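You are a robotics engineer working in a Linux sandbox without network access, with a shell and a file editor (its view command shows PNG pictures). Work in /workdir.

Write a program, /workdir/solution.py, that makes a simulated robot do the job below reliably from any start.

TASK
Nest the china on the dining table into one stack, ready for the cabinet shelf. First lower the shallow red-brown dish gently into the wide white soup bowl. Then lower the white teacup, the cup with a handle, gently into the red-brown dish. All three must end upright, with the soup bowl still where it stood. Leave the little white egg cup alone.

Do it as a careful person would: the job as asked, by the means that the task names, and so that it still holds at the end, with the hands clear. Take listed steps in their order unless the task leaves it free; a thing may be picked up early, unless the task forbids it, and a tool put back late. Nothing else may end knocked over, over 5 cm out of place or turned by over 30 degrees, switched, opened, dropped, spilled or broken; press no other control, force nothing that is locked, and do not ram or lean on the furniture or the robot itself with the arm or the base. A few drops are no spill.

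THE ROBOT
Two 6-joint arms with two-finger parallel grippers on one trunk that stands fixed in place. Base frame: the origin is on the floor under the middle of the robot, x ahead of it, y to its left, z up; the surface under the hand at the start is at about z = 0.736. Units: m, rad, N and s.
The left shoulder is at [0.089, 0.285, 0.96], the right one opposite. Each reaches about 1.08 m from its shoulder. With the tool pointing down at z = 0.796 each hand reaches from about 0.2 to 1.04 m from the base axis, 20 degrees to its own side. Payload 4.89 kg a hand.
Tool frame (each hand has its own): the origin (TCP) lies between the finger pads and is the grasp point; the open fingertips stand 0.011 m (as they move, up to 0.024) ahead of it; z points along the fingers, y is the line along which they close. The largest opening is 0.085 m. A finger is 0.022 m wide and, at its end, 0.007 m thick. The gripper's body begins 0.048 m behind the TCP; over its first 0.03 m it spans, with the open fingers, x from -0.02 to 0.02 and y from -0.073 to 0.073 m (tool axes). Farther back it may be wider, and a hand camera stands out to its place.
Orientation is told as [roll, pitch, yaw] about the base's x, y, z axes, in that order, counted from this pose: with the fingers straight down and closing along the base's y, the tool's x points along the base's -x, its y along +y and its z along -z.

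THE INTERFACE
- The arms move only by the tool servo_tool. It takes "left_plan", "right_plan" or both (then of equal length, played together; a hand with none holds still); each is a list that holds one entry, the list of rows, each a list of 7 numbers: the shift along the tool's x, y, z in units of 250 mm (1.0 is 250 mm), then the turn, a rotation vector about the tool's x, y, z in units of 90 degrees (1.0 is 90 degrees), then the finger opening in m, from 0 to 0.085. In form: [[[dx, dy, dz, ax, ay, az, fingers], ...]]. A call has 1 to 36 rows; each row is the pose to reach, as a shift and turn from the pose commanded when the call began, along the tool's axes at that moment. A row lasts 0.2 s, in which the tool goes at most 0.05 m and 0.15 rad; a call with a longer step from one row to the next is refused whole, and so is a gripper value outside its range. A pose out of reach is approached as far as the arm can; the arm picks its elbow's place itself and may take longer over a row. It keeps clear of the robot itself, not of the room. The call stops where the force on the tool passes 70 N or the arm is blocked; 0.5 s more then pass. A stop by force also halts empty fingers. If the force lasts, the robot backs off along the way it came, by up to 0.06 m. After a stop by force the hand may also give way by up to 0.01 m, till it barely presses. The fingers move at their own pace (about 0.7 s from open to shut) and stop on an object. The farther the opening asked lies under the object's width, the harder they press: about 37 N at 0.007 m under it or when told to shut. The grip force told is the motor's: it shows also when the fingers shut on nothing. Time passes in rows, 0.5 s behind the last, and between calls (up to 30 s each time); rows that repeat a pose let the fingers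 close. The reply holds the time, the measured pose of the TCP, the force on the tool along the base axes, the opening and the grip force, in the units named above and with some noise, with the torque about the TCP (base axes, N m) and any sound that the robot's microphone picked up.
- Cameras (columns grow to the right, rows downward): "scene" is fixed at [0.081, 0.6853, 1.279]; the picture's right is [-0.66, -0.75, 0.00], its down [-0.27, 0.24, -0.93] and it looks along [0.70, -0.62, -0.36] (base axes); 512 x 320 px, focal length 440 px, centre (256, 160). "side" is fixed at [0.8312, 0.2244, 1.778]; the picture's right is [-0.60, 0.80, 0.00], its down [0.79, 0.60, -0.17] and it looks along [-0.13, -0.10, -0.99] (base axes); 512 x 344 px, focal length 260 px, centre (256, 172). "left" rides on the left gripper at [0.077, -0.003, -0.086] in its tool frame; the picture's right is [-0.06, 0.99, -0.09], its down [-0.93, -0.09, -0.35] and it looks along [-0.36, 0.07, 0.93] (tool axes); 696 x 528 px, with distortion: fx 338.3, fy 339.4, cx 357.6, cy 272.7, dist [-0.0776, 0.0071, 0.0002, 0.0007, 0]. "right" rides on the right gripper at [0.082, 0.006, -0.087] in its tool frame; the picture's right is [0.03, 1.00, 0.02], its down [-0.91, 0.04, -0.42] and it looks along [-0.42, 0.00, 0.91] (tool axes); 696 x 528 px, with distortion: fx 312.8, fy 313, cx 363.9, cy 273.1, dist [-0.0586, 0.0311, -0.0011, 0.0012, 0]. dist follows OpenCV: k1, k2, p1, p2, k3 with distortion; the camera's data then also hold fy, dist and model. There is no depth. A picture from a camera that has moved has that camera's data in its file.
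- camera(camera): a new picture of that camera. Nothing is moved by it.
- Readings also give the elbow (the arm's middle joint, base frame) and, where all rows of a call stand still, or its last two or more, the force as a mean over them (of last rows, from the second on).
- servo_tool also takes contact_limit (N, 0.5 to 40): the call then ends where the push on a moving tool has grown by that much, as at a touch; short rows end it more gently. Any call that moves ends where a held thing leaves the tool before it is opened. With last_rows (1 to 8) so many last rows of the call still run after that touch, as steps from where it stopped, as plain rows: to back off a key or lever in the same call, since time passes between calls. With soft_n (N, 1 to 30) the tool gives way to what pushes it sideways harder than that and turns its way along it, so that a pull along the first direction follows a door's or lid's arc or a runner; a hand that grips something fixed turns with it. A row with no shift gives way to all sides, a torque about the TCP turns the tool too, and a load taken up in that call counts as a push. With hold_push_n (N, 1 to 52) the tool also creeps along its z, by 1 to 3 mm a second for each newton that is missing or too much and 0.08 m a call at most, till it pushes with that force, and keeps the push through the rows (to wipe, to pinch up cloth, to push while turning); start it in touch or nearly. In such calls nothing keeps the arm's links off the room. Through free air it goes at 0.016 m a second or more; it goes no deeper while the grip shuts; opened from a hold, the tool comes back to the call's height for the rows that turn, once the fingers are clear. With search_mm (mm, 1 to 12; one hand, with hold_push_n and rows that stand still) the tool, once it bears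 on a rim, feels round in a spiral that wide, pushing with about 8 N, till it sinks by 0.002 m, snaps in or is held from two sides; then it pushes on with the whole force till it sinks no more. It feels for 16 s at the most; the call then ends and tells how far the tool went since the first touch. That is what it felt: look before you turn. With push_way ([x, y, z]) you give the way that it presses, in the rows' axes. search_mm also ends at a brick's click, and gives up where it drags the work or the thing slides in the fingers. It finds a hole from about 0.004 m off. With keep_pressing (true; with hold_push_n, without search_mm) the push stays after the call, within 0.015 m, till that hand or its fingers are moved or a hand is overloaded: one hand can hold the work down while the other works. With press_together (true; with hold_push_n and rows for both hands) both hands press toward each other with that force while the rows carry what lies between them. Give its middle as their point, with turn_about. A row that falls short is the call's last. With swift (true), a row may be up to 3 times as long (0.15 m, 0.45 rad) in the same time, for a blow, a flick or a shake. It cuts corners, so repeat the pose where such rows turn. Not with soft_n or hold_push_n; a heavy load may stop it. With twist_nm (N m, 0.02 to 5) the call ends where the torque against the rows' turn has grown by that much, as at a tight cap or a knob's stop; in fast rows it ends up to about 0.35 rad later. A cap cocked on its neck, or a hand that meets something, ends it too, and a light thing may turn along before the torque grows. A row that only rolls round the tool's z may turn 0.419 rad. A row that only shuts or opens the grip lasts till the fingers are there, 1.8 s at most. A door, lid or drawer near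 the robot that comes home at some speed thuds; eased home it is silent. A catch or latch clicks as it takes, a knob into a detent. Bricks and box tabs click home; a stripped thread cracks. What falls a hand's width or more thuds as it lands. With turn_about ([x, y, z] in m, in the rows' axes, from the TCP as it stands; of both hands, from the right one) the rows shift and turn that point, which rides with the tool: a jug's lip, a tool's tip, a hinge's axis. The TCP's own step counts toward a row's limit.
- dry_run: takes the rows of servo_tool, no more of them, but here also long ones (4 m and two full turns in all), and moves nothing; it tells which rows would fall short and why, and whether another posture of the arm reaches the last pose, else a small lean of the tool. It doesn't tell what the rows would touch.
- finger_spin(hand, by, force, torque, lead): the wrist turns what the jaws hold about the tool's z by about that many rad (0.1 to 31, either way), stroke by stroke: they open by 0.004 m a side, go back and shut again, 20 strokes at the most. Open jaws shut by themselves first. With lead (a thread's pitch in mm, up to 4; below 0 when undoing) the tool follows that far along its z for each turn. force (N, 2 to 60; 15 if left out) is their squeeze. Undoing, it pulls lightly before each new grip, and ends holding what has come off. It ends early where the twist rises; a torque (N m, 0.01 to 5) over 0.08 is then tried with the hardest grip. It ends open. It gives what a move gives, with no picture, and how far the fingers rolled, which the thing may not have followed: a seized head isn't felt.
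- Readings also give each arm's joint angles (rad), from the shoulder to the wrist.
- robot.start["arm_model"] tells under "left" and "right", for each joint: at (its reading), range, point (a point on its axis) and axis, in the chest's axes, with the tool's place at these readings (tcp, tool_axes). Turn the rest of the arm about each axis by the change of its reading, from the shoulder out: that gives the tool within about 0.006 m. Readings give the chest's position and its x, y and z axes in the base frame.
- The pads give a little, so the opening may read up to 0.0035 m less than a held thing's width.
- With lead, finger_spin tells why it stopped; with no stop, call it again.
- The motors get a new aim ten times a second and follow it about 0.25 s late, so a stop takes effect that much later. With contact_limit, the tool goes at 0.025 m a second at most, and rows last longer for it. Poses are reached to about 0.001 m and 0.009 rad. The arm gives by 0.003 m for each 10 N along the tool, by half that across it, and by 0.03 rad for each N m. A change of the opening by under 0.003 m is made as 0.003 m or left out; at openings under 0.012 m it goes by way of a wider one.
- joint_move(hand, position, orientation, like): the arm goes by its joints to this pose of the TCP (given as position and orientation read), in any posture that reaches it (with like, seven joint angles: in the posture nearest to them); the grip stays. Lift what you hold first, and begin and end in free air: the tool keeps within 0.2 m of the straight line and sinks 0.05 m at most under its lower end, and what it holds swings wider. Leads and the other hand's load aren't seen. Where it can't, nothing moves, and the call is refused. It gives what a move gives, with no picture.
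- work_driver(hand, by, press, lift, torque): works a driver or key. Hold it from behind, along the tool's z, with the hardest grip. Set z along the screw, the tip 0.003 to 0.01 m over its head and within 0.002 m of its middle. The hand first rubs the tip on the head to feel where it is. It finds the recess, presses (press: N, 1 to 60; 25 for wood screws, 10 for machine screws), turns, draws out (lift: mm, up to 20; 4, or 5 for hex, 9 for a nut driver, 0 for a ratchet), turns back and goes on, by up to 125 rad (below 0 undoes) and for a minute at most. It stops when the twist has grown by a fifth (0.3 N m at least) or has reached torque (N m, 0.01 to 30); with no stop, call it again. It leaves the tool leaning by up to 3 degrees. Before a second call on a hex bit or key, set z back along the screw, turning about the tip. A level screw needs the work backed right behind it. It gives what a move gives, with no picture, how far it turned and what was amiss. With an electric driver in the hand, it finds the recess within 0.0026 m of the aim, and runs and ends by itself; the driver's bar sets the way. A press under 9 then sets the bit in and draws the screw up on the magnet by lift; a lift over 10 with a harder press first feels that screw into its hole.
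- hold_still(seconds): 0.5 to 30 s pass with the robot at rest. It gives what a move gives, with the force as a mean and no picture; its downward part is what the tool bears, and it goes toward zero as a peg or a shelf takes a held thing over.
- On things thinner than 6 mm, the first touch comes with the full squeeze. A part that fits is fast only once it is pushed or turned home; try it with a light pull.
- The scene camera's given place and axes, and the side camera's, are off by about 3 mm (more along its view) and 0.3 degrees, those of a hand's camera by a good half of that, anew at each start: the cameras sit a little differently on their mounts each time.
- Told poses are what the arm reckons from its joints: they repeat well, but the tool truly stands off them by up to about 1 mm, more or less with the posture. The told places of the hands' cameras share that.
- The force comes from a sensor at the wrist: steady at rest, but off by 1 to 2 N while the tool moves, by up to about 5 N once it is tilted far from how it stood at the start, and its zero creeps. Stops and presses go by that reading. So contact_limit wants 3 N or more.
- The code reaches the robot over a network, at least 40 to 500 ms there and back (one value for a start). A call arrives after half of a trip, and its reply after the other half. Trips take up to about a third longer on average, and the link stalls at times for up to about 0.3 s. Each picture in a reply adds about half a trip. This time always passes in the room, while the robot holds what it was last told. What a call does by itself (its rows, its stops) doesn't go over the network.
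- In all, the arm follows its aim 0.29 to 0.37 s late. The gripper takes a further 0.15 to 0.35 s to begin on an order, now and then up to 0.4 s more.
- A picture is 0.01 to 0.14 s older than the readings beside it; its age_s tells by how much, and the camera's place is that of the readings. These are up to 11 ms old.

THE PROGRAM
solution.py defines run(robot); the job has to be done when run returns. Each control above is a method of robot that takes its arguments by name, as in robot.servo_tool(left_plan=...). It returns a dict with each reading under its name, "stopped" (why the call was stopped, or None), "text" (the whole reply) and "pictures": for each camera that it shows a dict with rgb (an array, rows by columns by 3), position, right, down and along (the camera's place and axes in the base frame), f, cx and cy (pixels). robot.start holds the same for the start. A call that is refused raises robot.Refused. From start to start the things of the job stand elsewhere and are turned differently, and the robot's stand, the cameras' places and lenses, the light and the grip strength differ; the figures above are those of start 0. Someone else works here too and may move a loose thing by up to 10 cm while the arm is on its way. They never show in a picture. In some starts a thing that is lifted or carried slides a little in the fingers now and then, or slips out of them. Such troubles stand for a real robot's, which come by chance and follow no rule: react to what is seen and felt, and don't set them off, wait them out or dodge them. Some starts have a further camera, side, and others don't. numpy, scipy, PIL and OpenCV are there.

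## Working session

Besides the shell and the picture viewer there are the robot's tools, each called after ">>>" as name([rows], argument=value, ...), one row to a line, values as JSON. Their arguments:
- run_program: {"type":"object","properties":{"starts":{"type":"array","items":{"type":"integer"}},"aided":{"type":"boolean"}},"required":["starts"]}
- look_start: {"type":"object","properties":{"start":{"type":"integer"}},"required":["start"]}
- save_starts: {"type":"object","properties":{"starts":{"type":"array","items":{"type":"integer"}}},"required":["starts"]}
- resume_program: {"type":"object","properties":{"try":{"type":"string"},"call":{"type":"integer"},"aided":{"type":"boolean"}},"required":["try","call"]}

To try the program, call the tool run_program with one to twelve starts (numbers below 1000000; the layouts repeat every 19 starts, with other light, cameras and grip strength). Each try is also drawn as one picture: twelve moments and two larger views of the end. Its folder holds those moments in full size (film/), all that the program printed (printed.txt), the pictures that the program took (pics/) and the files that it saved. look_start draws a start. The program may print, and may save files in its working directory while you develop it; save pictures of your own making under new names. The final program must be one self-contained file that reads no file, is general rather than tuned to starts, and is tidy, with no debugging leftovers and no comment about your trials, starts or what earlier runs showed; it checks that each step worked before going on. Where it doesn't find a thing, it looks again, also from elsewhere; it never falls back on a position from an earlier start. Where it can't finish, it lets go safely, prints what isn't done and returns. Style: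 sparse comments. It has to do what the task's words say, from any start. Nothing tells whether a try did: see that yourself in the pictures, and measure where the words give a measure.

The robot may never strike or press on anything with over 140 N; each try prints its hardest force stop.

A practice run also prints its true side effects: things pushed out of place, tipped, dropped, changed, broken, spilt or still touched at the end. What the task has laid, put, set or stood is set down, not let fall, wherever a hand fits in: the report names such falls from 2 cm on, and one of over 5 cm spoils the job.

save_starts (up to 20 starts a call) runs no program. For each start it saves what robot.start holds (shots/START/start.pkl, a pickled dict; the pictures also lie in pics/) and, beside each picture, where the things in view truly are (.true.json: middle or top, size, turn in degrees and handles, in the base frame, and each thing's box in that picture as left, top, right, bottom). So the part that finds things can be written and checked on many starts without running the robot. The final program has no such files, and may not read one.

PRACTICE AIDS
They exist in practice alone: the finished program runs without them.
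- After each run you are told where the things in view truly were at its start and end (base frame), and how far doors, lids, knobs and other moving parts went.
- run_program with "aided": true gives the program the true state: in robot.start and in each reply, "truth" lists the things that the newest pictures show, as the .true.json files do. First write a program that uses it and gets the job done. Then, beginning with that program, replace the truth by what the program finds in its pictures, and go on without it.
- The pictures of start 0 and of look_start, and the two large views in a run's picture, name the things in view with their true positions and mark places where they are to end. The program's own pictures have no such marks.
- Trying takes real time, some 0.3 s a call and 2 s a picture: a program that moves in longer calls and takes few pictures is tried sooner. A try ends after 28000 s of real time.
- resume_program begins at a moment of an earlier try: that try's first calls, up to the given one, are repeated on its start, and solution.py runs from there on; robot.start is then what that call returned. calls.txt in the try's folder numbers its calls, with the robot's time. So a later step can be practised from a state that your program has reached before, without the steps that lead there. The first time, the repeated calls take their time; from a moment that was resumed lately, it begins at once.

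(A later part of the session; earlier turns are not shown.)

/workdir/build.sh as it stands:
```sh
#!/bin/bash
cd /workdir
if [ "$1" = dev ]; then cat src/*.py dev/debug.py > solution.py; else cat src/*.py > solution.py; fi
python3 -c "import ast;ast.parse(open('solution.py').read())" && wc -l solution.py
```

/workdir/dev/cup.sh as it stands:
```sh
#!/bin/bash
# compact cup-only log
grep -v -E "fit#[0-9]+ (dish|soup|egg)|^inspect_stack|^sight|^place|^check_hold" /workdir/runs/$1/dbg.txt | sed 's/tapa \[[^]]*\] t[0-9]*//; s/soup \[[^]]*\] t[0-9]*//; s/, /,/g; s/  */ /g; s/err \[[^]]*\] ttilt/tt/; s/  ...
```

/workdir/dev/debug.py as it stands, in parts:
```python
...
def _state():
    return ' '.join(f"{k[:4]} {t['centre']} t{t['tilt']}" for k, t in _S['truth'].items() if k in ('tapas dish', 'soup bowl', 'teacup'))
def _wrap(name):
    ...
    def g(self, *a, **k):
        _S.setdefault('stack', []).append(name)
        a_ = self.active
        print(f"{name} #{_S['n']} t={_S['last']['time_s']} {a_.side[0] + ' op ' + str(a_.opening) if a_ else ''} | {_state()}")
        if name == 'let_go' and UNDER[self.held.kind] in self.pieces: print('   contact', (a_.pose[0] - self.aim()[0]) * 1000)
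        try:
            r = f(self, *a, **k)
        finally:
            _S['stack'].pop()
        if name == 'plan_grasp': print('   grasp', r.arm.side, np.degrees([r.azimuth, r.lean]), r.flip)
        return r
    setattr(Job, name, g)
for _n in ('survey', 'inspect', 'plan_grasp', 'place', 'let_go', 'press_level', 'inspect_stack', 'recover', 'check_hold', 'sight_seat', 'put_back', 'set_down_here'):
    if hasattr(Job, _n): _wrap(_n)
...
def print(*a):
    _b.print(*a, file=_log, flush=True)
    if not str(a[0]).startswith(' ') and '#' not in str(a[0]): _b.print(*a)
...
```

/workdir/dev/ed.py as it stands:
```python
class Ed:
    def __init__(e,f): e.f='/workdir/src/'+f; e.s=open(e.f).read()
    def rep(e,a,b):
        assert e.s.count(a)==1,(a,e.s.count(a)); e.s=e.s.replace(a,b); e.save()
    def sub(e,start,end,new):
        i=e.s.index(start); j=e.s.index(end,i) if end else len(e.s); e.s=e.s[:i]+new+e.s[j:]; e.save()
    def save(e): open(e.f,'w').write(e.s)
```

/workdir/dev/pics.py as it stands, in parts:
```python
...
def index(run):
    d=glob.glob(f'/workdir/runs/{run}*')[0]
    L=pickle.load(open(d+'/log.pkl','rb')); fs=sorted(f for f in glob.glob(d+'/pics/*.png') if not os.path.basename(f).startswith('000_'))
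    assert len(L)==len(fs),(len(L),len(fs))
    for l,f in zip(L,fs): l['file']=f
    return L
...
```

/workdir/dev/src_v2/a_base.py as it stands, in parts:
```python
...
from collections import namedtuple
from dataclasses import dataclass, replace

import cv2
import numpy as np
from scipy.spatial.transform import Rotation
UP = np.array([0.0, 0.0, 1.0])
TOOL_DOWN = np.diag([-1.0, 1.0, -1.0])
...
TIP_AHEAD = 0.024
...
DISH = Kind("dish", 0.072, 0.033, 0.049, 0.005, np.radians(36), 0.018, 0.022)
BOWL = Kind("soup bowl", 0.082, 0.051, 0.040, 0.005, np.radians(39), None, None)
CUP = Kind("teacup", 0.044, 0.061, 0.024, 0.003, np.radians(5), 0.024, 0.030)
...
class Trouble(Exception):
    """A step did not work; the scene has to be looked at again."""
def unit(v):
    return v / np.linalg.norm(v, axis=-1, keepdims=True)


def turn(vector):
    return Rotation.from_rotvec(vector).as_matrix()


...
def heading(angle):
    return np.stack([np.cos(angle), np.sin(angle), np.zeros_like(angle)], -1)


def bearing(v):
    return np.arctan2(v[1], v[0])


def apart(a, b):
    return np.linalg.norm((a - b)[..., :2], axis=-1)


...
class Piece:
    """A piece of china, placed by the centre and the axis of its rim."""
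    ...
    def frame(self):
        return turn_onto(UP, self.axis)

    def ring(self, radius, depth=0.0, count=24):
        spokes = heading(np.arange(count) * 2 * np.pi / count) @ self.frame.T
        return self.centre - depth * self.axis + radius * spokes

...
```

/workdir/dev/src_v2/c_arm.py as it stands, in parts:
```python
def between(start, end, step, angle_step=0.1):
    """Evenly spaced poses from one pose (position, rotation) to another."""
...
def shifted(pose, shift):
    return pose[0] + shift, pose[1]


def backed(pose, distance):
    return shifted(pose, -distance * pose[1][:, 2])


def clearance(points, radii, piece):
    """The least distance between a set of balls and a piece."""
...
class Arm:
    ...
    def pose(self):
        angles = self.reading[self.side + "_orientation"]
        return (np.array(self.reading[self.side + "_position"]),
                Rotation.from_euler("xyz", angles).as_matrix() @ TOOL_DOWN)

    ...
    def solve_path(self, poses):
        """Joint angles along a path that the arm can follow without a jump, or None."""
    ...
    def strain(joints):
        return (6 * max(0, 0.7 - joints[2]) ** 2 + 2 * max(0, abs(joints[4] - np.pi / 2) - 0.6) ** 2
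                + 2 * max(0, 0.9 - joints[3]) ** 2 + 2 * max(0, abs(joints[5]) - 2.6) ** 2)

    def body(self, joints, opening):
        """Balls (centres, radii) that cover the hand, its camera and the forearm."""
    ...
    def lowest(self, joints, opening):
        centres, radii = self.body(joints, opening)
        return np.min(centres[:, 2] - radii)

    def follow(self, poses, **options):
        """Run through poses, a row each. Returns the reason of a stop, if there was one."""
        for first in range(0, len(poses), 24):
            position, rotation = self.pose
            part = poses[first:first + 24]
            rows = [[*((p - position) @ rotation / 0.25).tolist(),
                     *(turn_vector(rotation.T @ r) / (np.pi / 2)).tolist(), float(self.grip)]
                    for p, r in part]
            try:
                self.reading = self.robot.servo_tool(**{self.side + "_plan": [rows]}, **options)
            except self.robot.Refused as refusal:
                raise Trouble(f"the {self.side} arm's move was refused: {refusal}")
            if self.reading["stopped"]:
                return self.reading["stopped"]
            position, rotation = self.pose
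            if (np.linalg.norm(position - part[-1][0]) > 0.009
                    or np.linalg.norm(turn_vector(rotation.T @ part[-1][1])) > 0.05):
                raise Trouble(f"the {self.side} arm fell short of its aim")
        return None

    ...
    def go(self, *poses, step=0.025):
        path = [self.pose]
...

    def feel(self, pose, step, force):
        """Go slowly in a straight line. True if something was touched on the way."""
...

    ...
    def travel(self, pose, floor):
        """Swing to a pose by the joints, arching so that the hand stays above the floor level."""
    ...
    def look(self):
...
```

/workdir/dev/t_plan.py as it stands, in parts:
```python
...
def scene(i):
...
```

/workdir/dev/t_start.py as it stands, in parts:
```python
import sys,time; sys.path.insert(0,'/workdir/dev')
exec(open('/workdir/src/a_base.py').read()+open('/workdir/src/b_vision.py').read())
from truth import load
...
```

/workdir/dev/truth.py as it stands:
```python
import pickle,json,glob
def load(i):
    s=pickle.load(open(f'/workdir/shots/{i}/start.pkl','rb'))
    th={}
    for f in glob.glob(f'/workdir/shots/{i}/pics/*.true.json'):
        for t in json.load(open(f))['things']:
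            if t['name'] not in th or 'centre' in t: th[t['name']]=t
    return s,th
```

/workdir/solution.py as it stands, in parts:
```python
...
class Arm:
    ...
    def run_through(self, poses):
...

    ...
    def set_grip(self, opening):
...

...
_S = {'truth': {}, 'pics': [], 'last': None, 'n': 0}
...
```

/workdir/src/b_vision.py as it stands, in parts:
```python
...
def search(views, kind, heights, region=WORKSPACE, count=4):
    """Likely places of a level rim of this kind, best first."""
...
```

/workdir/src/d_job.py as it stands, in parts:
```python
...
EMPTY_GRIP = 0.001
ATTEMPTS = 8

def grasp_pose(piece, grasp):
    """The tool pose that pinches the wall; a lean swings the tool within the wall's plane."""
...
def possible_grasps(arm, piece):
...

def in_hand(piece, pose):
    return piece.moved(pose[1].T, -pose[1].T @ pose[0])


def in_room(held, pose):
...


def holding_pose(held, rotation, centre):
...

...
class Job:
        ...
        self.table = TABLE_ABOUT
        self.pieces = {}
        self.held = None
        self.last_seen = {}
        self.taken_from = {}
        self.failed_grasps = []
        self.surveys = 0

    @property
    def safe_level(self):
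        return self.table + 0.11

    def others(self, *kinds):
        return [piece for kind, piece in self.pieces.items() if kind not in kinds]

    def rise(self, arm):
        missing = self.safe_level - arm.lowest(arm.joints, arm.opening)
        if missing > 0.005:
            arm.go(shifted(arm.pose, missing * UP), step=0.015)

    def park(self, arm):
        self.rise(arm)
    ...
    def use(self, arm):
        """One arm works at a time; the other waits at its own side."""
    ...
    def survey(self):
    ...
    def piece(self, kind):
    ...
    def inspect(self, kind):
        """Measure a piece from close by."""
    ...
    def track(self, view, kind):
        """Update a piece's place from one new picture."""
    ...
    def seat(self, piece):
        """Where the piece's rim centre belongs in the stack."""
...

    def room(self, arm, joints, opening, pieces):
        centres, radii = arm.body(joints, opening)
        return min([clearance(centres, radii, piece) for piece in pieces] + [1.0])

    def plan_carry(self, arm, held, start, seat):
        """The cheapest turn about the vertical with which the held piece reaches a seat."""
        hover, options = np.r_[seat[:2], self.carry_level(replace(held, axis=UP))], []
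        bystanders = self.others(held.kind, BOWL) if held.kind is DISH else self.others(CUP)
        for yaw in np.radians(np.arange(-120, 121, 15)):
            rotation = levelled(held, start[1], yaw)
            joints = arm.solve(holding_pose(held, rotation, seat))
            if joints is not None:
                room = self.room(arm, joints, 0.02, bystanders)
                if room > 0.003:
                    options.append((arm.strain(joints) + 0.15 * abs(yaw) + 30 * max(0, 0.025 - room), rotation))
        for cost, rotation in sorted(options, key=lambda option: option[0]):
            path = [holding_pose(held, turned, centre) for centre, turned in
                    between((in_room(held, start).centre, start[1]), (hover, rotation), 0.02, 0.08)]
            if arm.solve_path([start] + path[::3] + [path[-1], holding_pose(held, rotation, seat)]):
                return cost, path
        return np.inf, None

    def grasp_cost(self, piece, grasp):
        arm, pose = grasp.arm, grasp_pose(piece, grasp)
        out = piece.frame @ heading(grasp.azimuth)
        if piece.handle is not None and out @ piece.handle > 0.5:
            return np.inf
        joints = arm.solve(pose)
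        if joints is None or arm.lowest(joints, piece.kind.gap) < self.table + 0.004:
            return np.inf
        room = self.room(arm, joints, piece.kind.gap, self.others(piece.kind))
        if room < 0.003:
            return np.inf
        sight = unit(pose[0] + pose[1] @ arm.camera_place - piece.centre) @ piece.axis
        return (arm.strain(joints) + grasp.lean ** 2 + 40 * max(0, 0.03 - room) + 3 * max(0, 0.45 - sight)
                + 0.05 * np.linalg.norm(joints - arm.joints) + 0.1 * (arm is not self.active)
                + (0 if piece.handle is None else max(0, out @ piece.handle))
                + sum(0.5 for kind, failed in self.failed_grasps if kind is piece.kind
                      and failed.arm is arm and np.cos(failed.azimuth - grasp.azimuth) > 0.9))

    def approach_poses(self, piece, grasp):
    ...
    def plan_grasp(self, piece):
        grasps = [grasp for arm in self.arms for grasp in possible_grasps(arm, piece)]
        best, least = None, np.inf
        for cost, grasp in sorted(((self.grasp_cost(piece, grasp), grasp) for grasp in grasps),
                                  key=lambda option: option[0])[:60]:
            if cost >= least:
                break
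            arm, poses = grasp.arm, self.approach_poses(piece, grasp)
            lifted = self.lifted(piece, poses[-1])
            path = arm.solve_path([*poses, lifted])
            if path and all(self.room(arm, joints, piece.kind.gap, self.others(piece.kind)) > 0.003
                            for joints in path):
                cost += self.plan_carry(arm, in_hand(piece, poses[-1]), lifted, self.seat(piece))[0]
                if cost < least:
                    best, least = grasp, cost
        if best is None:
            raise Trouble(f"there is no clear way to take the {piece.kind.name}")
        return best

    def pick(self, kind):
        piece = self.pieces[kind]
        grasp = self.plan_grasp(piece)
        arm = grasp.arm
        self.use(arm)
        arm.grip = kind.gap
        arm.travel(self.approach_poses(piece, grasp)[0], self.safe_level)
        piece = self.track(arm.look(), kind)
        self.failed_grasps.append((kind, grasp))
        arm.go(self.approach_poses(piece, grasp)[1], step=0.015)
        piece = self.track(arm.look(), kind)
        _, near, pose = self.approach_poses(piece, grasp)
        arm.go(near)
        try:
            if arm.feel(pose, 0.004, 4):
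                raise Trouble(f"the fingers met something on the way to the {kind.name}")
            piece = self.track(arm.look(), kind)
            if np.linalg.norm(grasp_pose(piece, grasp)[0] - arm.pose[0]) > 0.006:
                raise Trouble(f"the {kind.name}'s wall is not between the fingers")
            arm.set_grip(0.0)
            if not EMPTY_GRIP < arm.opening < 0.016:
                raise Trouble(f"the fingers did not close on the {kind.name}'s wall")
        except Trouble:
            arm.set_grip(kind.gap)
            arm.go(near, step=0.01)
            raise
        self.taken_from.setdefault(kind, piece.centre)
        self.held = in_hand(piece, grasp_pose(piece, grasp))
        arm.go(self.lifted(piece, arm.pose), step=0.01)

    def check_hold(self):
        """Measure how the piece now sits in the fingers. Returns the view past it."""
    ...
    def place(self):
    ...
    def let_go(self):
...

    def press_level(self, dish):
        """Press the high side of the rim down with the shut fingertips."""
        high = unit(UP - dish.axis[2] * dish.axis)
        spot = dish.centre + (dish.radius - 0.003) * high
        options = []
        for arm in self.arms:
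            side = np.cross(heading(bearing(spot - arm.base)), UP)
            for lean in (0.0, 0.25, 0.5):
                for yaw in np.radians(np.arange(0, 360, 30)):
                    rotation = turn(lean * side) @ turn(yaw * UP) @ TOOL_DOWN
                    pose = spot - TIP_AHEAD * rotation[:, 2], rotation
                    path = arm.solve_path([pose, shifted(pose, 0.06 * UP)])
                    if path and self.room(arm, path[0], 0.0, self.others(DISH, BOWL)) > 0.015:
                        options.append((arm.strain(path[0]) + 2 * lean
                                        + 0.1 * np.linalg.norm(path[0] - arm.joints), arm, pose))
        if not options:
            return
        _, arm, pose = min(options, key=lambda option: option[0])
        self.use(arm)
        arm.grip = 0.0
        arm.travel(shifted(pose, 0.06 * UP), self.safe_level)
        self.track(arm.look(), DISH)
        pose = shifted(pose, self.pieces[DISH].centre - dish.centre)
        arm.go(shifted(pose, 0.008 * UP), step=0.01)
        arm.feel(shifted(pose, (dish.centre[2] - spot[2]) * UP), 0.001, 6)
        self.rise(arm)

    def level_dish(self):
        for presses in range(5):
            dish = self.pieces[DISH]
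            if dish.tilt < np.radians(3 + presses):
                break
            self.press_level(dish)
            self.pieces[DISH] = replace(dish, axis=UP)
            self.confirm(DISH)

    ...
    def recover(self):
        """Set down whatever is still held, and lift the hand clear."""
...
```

View /workdir/runs/014_start27/film.png

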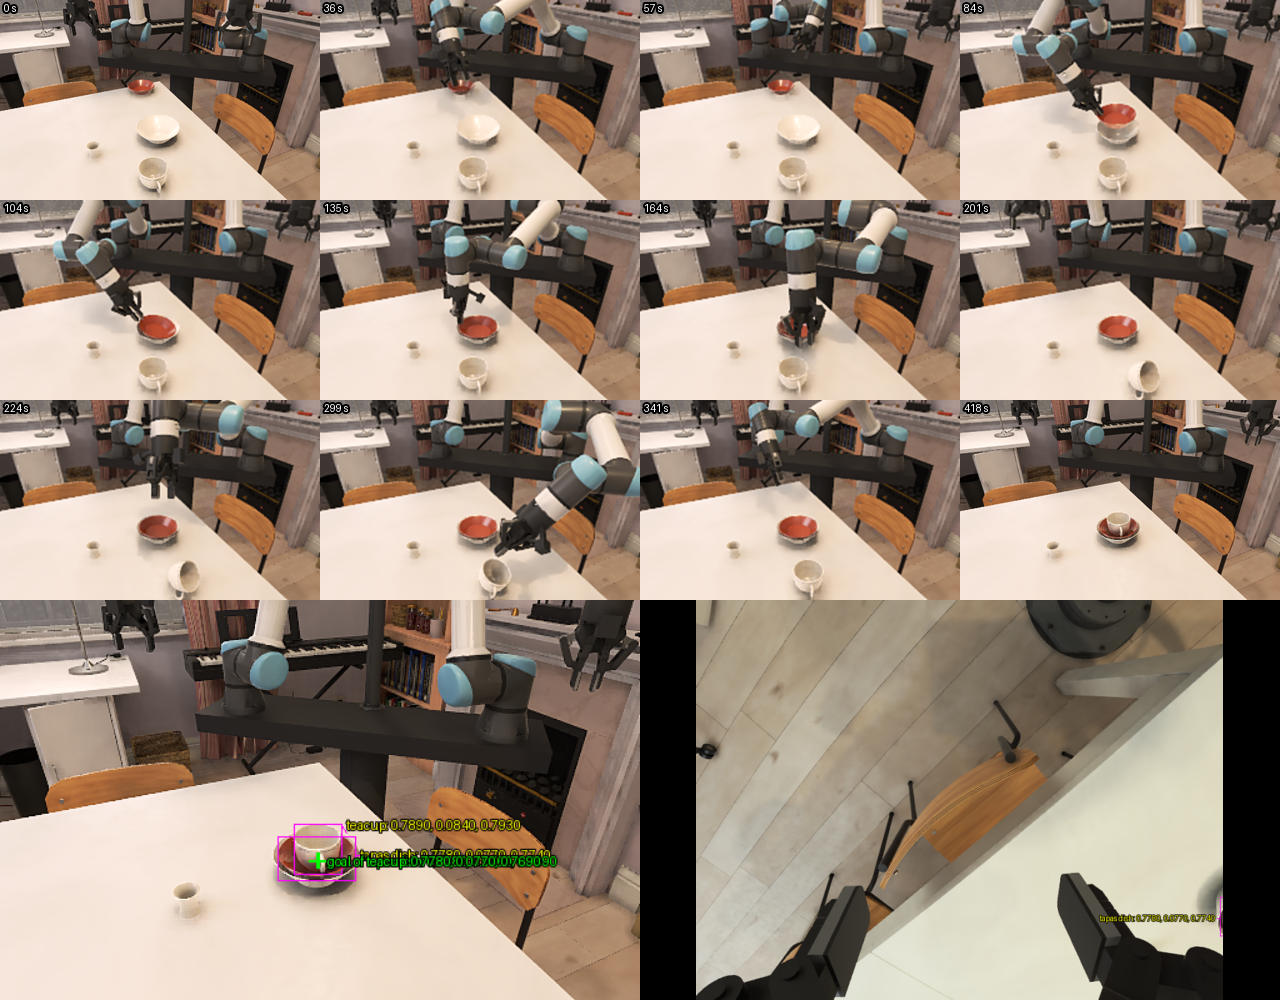

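```bash
cd /workdir && ls runs/014_start27 runs/014_start27/film | tr '\n' ' '; echo; sed -n '81,83p' runs/013_start27/calls.txt | cut -c1-400; sed -n '34p' runs/013_start21/calls.txt runs/008_start10/calls.txt | cut -c1-300;  sed -n '34p' runs/008_start10/calls.txt | cut -c1-300; python3 - <<'EOF'
import glob,re,numpy as np
for r in sorted(glob.glob('/workdir/runs/008*')+glob.glob('/workdir/runs/01[23]*')):
    L=open(r+'/dbg.txt').read().split('\n'); out=''
    for i,l in enumerate(L):
        if l.startswith('place'): out+=' |'
        if l.startswith('check_hold') and 'fit#' in L[i+1]:
            m=re.search(r' s (\S+).* d \[(.*)\]',L[i+1]); out+=' %.0f'%np.linalg.norm([float(x) for x in m[2].split()])+('*' if float(m[1])<.45 else '')
    print(r[-7:],out,end=';')
EOF
```

```text
runs/014_start27: calls.txt dbg.txt film film.png log.pkl pics printed.txt solution.py  runs/014_start27/film: 00_0s.png 01_36s.png 02_57s.png 03_84s.png 04_104s.png 05_135s.png 06_164s.png 07_201s.png 08_224s.png 09_299s.png 10_341s.png 11_418s.png 
81 175.2 s servo_tool
82 177.7 s servo_tool
83 183.0 s servo_tool
34 67.9 s servo_tool
34 68.7 s servo_tool
start10  | 7 2 1 1 | 3 2 0 0 0;start11  | 8 0 2 2 | 3 1 2 0;start12  | 6 1 1 1 | 4 1 0 0;start13  | 5 1 1 1 | 5 1 0 0;start14  | 5 2 0 0 | 2 2 1 1;start15  | 3 0 1 2 | 2 2 2 0;start16  | 5 1 2 1 | 6 0 0 0;start17  | 3 10 3 1 | 4 1 3 1 1;start18  | 9 1 3 2 | 4 1 1 1;_start2  | 1 1 1 1 | 5 0 1 0 0;start24  | 6 0 0 0 | 4 2 1 0 0;start19  | 12 0 1 1 | 4 1 5 1;start20  | 9 1 1 1 | 3 0 2 1;start21  | 3 3 3 3 | 3 0 0 1 3;start22  | 4 4 1 1 | 16 2 4 2;start23  | 4 0 1 1 | 3 1 1 0;start25  | 8 7 1 1 | 4 2 2 1;start26  | 8 0 1 1 | 2 2 1 1;start27  | 5 1 1 4;start28  | 11 0 0 1 | 6 0 5 0;start29  | 4 1 3 0 | 5 0 2 0 1;start31  | 4 1 0 0 | 2 0 1 1;start37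  | 4 1 1 1 | 2 1 0 0 0;
```

```bash
cd /workdir && cat > dev/t_tip.py <<'EOF'
exec(open('/workdir/dev/t_plan.py').read().split("def one")[0])
def one(i):
    j=scene(i); rnd=np.random.default_rng(i); base=j.pieces[CUP]; j.pieces[DISH]=replace(j.pieces[DISH],centre=j.seat(j.pieces[DISH])); out=[]
    for az in range(0,360,60):
        az+=rnd.uniform(0,60); a=np.sin(1.01)*heading(np.radians(az))+np.cos(1.01)*UP
        while 1:
            c=np.r_[base.centre[:2],j.table+.052]+rnd.uniform(0,.06)*heading(rnd.uniform(0,6.3))+.04*heading(np.radians(az))
            if all(apart(c-.02*a,o.centre)>o.radius+.048 for o in j.others(CUP)): break
        p=Piece(CUP,c,a,.0435); p.handle=p.frame@heading(np.radians(az+rnd.choice([-55,55]))); j.pieces[CUP]=p
        try: g=j.plan_grasp(p); res='P'
        except Trouble:
            res='-'
            if hasattr(j,'righting_stroke') and j.plan_stroke(j.righting_stroke(p),j.others(CUP)): res='s'
        out.append((res,min(apart(c,a.base) for a in j.arms),az))
    return out
with mp.Pool(2) as P: o=sum(P.map(one,range(19)),[])
import collections; print(collections.Counter(x[0] for x in o))
print(' '.join(f'{x[1]:.2f}/{x[2]:.0f}' for x in sorted(o,key=lambda x:x[1]) if x[0]=='-'))
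EOF
time python3 dev/t_tip.py
```

```text
Counter({'P': 81, '-': 33})
0.95/8 0.97/20 0.98/349 0.98/38 0.98/32 0.98/318 0.99/338 0.99/311 1.00/358 1.00/332 1.01/299 1.01/349 1.02/5 1.02/24 1.02/290 1.03/337 1.03/342 1.03/300 1.04/38 1.04/297 1.05/341 1.05/336 1.06/312 1.06/316 1.07/15 1.07/31 1.07/57 1.07/338 1.07/308 1.07/323 1.09/265 1.09/16 1.09/290
real	2m5.676s
user	3m52.378s
sys	0m0.963s
```

```bash
cd /workdir && python3 - <<'EOF'
exec(open('/workdir/dev/ed.py').read())
e=Ed('d_job.py')
e.sub('    def press_level','    def level_dish','''    def plan_stroke(self, piece, spots):
        """An arm, and the poses with which its shut fingertips reach the spots."""
        bystanders = self.others(DISH, BOWL) if piece.kind is DISH else self.others(CUP)
        options = []
        for arm in self.arms:
            side = np.cross(heading(bearing(spots[0] - arm.base)), UP)
            for lean, yaw in product((0.0, 0.25, 0.5, 0.75), np.radians(range(0, 360, 30))):
                rotation = turn(lean * side) @ turn(yaw * UP) @ TOOL_DOWN
                poses = [(spot - TIP_AHEAD * rotation[:, 2], rotation) for spot in spots]
                path = arm.solve_path(poses)
                if path and all(arm.room(joints, 0.0, bystanders) > 0.01 for joints in path):
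                    cost = (arm.strain(path[1]) + 2 * lean + poor_sight(arm, poses[0], piece)
                            + 0.1 * np.linalg.norm(path[0] - arm.joints))
                    options.append((cost, arm, poses))
        if not options:
            raise Trouble(f"there is no clear way to the {piece.kind.name}'s rim")
        return min(options, key=itemgetter(0))[1:]

    def stroke(self, piece, start, end):
        """Push lightly on a piece with the shut fingertips, along a short line."""
        arm, (above, first, last) = self.plan_stroke(piece, [start + 0.052 * UP, start, end])
        self.use(arm)
        arm.grip = 0.0
        arm.travel(above, self.safe_level)
        shift = self.track(arm.look(), piece.kind).centre - piece.centre
        arm.go(shifted(first, shift), step=0.01)
        arm.feel(shifted(last, shift), max(0.001, np.linalg.norm(end - start) / 24), 6)
        self.rise(arm)

    def stand_up(self, cup):
        """Rock a lying cup back onto its foot by the top of its rim."""
        mouth, spot = heading(bearing(cup.axis)), cup.top - 0.012 * UP
        self.stroke(cup, spot + 0.04 * mouth, spot - 0.04 * mouth)

''')
e.rep('''    def level_dish(self):
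''','''    def level_dish(self):
        """Press the high side of the dish's rim down until it sits level in the bowl."""
''')
e.rep("            self.press_level(dish)\n","            self.stroke(dish, dish.top + 0.008 * UP, np.r_[dish.top[:2], dish.centre[2]])\n")
e.sub('    def room(self','    def plan_carry','')
e.s=e.s.replace("self.room(arm, ","arm.room(").replace("key=lambda option: option[0]","key=itemgetter(0)"); e.save()
e.rep('''        sight = unit(pose[0] + pose[1] @ arm.camera_place - piece.centre) @ piece.axis
''','')
e.rep("3 * max(0, 0.45 - sight)","poor_sight(arm, pose, piece)")
e.rep('def in_hand','''def poor_sight(arm, pose, piece):
    """A cost for poses from which the hand's camera sees the rim too nearly edge-on."""
    return 3 * max(0, 0.45 - unit(pose[0] + pose[1] @ arm.camera_place - piece.centre) @ piece.axis)


def in_hand''')
e.rep('''        if best is None:
            raise Trouble(f"there is no clear way to take the {piece.kind.name}")
        return best''','''        return best''')
e.rep('''        grasp = self.plan_grasp(piece)
''','''        grasp = self.plan_grasp(piece)
        if grasp is None:
            if kind is CUP and piece.tilt > np.radians(35):
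                self.stand_up(piece)
            raise Trouble(f"there was no clear way to take the {kind.name}")
''')
e.rep("ATTEMPTS = 8","ATTEMPTS = 10")
e=Ed('c_arm.py')
e.s=e.s.replace("key=lambda option: option[0]","key=itemgetter(0)"); e.save()
e.rep('    def follow(','''    def room(self, joints, opening, pieces):
        centres, radii = self.body(joints, opening)
        return min((clearance(centres, radii, piece) for piece in pieces), default=np.inf)

    def follow(''')
e=Ed('a_base.py')
e.rep("from dataclasses import dataclass, replace\n","from dataclasses import dataclass, replace\nfrom itertools import product\nfrom operator import itemgetter\n")
e.rep('''    def ring(self''','''    @property
    def top(self):
        """The highest point of a tilted rim."""
        return self.centre + (self.radius - self.kind.wall / 2) * unit(UP - self.axis[2] * self.axis)

    def ring(self''')
d=open('/workdir/dev/debug.py').read()
d=d.replace("'press_level'","'stroke'").replace("if name == 'plan_grasp':","if name == 'plan_grasp' and r:")
open('/workdir/dev/debug.py','w').write(d)
t=open('/workdir/dev/t_tip.py').read()
i=t.index("        try: g=j.plan"); k=t.index("        out.append")
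t=t[:i]+'''        m=heading(bearing(a)); s=p.top-.012*UP
        try: j.plan_stroke(p,[s+.04*m+.052*UP,s+.04*m,s-.04*m]); res='s'
        except Trouble: res='P' if j.plan_grasp(p) else '-'
'''+t[k:]
open('/workdir/dev/t_tip.py','w').write(t)
EOF
cat > dev/x_tip.py <<'EOF'
def _lay(job, az):
    job.failed_grasps = []
    job.inspect(CUP); cup = job.pieces[CUP]; arm = job.arms[0]
    tip = turn(np.radians(62) * np.cross(UP, heading(az))); best = None
    for g in possible_grasps(arm, cup):
        c = job.grasp_cost(cup, g)
        if c > 3: continue
        P = grasp_pose(cup, g); held = in_hand(cup, P)
        if not arm.solve_path(job.approach_poses(cup, g)): continue
        for x in (1.0, 0.97, 0.94, 0.9):
            A = holding_pose(held, tip @ P[1], np.array([x, 0.27, job.table + 0.062]))
            path = arm.solve_path(between(shifted(P, 0.07 * UP), shifted(A, 0.06 * UP), 0.02) + [A, backed(A, 0.04)])
            if path and min(arm.lowest(q, 0.03) for q in path) > job.table + 0.01 and arm.room(path[-1], 0.03, job.others(CUP)) > 0.01:
                c2 = c + arm.strain(path[-2]) - 10 * x
                if best is None or c2 < best[0]: best = c2, g, A
    _, g, A = best
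    job.plan_grasp = lambda p: g
    try: job.pick(CUP)
    finally: del job.plan_grasp
    arm.go(shifted(A, 0.06 * UP)); arm.feel(A, 0.004, 5); job.let_go()
def _run(robot):
    job = Job(robot)
    for az in (0, 60, -50, 170):
        try:
            job.survey()
            if job.pieces[CUP].tilt < 0.3:
                _lay(job, np.radians(az)); job.survey()
            job.inspect(CUP); print('LYING az', np.degrees(bearing(job.pieces[CUP].axis)).round(), _state())
            job.stand_up(job.pieces[CUP]); job.active.look(); print('AFTER', _state())
        except Trouble as t:
            print('Trouble', t); job.recover()
EOF
./build.sh dev; cat dev/x_tip.py >> solution.py; python3 dev/t_tip.py
```

```text
1217 solution.py
Counter({'s': 105, '-': 8, 'P': 1})
1.07/15 1.07/31 1.07/338 1.07/308 1.07/323 1.09/265 1.09/16 1.09/290
```

>>> resume_program(try="013_start27", call=85, aided=true)

```text
start 27: the program ran to its end; ended at 801 s after 219 calls; force stops 0; side effects: none; picture: runs/015_start27/film.png
truly, at the start (base frame, m): tapas dish middle [0.426, -0.133, 0.752], turned 42.0 degrees; soup bowl top [0.778, 0.076, 0.74], turned 35.0 degrees; teacup middle [0.998, 0.136, 0.766], turned 36.0 degrees; terracotta dish top [0.426, -0.133, 0.74], turned 42.0 degrees; soup bowl middle [0.778, 0.076, 0.761], turned 35.0 degrees
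truly, at the end (base frame, m): tapas dish middle [0.778, 0.077, 0.774], turned 36.0 degrees; soup bowl top [0.778, 0.076, 0.74], turned 35.0 degrees; teacup middle [1.071, 0.285, 0.766], turned 74.0 degrees; terracotta dish top [0.778, 0.077, 0.762], turned 36.0 degrees; soup bowl middle [0.778, 0.076, 0.761], turned 35.0 degrees; egg cup middle [0.941, -0.102, 0.758], turned 99.0 degrees
LYING az 72.0 tapa [0.778, 0.077, 0.774] t1 teac [0.982, 0.211, 0.766] t58 soup [0.778, 0.076, 0.761] t0
AFTER tapa [0.778, 0.077, 0.774] t1 teac [0.971, 0.179, 0.766] t0 soup [0.778, 0.076, 0.761] t0
LYING az 64.0 tapa [0.778, 0.077, 0.774] t1 teac [0.993, 0.248, 0.766] t58 soup [0.778, 0.076, 0.761] t0
AFTER tapa [0.778, 0.077, 0.774] t1 teac [0.978, 0.217, 0.766] t0 soup [0.778, 0.076, 0.761] t0
LYING az -41.0 tapa [0.778, 0.077, 0.774] t1 teac [0.949, 0.301, 0.766] t58 soup [0.778, 0.076, 0.761] t0
AFTER tapa [0.778, 0.077, 0.774] t1 teac [0.923, 0.323, 0.766] t0 soup [0.778, 0.076, 0.761] t0
LYING az 137.0 tapa [0.778, 0.077, 0.774] t1 teac [1.043, 0.31, 0.767] t64 soup [0.778, 0.076, 0.761] t0
AFTER tapa [0.778, 0.077, 0.774] t1 teac [1.071, 0.285, 0.766] t0 soup [0.778, 0.076, 0.761] t0
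END 800.8 tapa [0.778, 0.077, 0.774] t1 teac [1.071, 0.285, 0.766] t0 soup [0.778, 0.076, 0.761] t0
```

```bash
cd /workdir && sed -i 's/product((0.0, 0.25, 0.5, 0.75)/product((0.0, 0.25, 0.5, 0.7, 0.9)/' src/d_job.py && python3 - <<'EOF'
t=open('/workdir/dev/x_tip.py').read().split('def _run')[0]
t+='''
def _drop(job, d):
    arm = job.active; seat = job.seat(job.held)
    job.check_hold()
    path = job.plan_carry(arm, job.held, arm.pose, seat)[1]
    arm.run_through([p for p in path if apart(in_room(job.held, p).centre, seat) >= d])
    arm.set_grip(0.05); arm.go(backed(arm.pose, 0.05)); arm.set_grip(0.0); arm.look()
    print('DROPPED', _state()); raise Trouble('forced drop')
_run0 = _run
def _run(robot):
    x = round(_S['truth']['tapas dish']['centre'][0], 3)
    mode = {0.667: 'A', 0.492: 'B', 0.47: 'C', 0.515: 'E', 0.624: 'D', 0.6: 'F'}[x]; print('MODE', mode)
    done = set(); place, sight, level = Job.place, Job.sight_seat, Job.level_dish
    def once(k):
        if k in done: return False
        done.add(k); return True
    def place2(self):
        k = self.held.kind
        if mode == 'B' and k is DISH and once(k): _drop(self, 0.075)
        if mode == 'F' and k is DISH and once(k): _drop(self, 0.03)
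        if mode == 'C' and k is CUP and once(k): _drop(self, 0.05)
        if mode == 'D' and k is CUP and once(k): _drop(self, 0.02)
        place(self)
    def sight2(self):
        if mode == 'A' and once(self.held.kind): raise Trouble('forced miss')
        sight(self)
    def level2(self):
        level(self)
        if mode == 'E' and once(0):
            _lay(self, np.radians(130)); raise Trouble('laid down')
    Job.place, Job.sight_seat, Job.level_dish = place2, sight2, level2
    _run0(robot)
'''
open('/workdir/dev/x_fault.py','w').write(t)
EOF
./build.sh dev; cat dev/x_fault.py >> solution.py; sed -i 's/^ATTEMPTS = 10/ATTEMPTS = 5/' solution.py
```

```text
1217 solution.py
```

>>> run_program(starts=[0], aided=true)

```text
start 0: the program ran to its end; ended at 595 s after 272 calls; force stops 0; side effects: none; picture: runs/016_start0/film.png
truly, at the start (base frame, m): tapas dish middle [0.667, -0.042, 0.753], turned 40.0 degrees; soup bowl top [0.794, 0.139, 0.741], turned 55.0 degrees; teacup middle [0.998, 0.38, 0.767], turned -40.0 degrees; terracotta dish top [0.667, -0.042, 0.741], turned 40.0 degrees
truly, at the end (base frame, m): tapas dish middle [0.792, 0.139, 0.773], turned 41.0 degrees; soup bowl top [0.792, 0.139, 0.741], turned 55.0 degrees; teacup middle [0.798, 0.133, 0.792], turned -39.0 degrees; terracotta dish top [0.791, 0.139, 0.761], turned 41.0 degrees
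MODE A
Trouble: forced miss.
Trouble: the dish did not come to rest.
Trouble: forced miss.
Done: the dish stands in the soup bowl and the teacup in the dish.
END 594.8 tapa [0.792, 0.139, 0.773] t1 teac [0.798, 0.133, 0.792] t1 soup [0.792, 0.139, 0.762] t0
```

```bash
cd /workdir && ls && cat build.sh && wc -l src/* && ls -d runs/* tries/* 2>/dev/null | tail -5
```

```text
build.sh
dev
pics
runs
shots
solution.py
src
start0
#!/bin/bash
cd /workdir
if [ "$1" = dev ]; then cat src/*.py dev/debug.py > solution.py; else cat src/*.py > solution.py; fi
python3 -c "import ast;ast.parse(open('solution.py').read())" && wc -l solution.py
  129 src/a_base.py
  248 src/b_vision.py
  218 src/c_arm.py
  535 src/d_job.py
 1130 total
runs/013_start31
runs/013_start37
runs/014_start27
runs/015_start27
runs/016_start0
```

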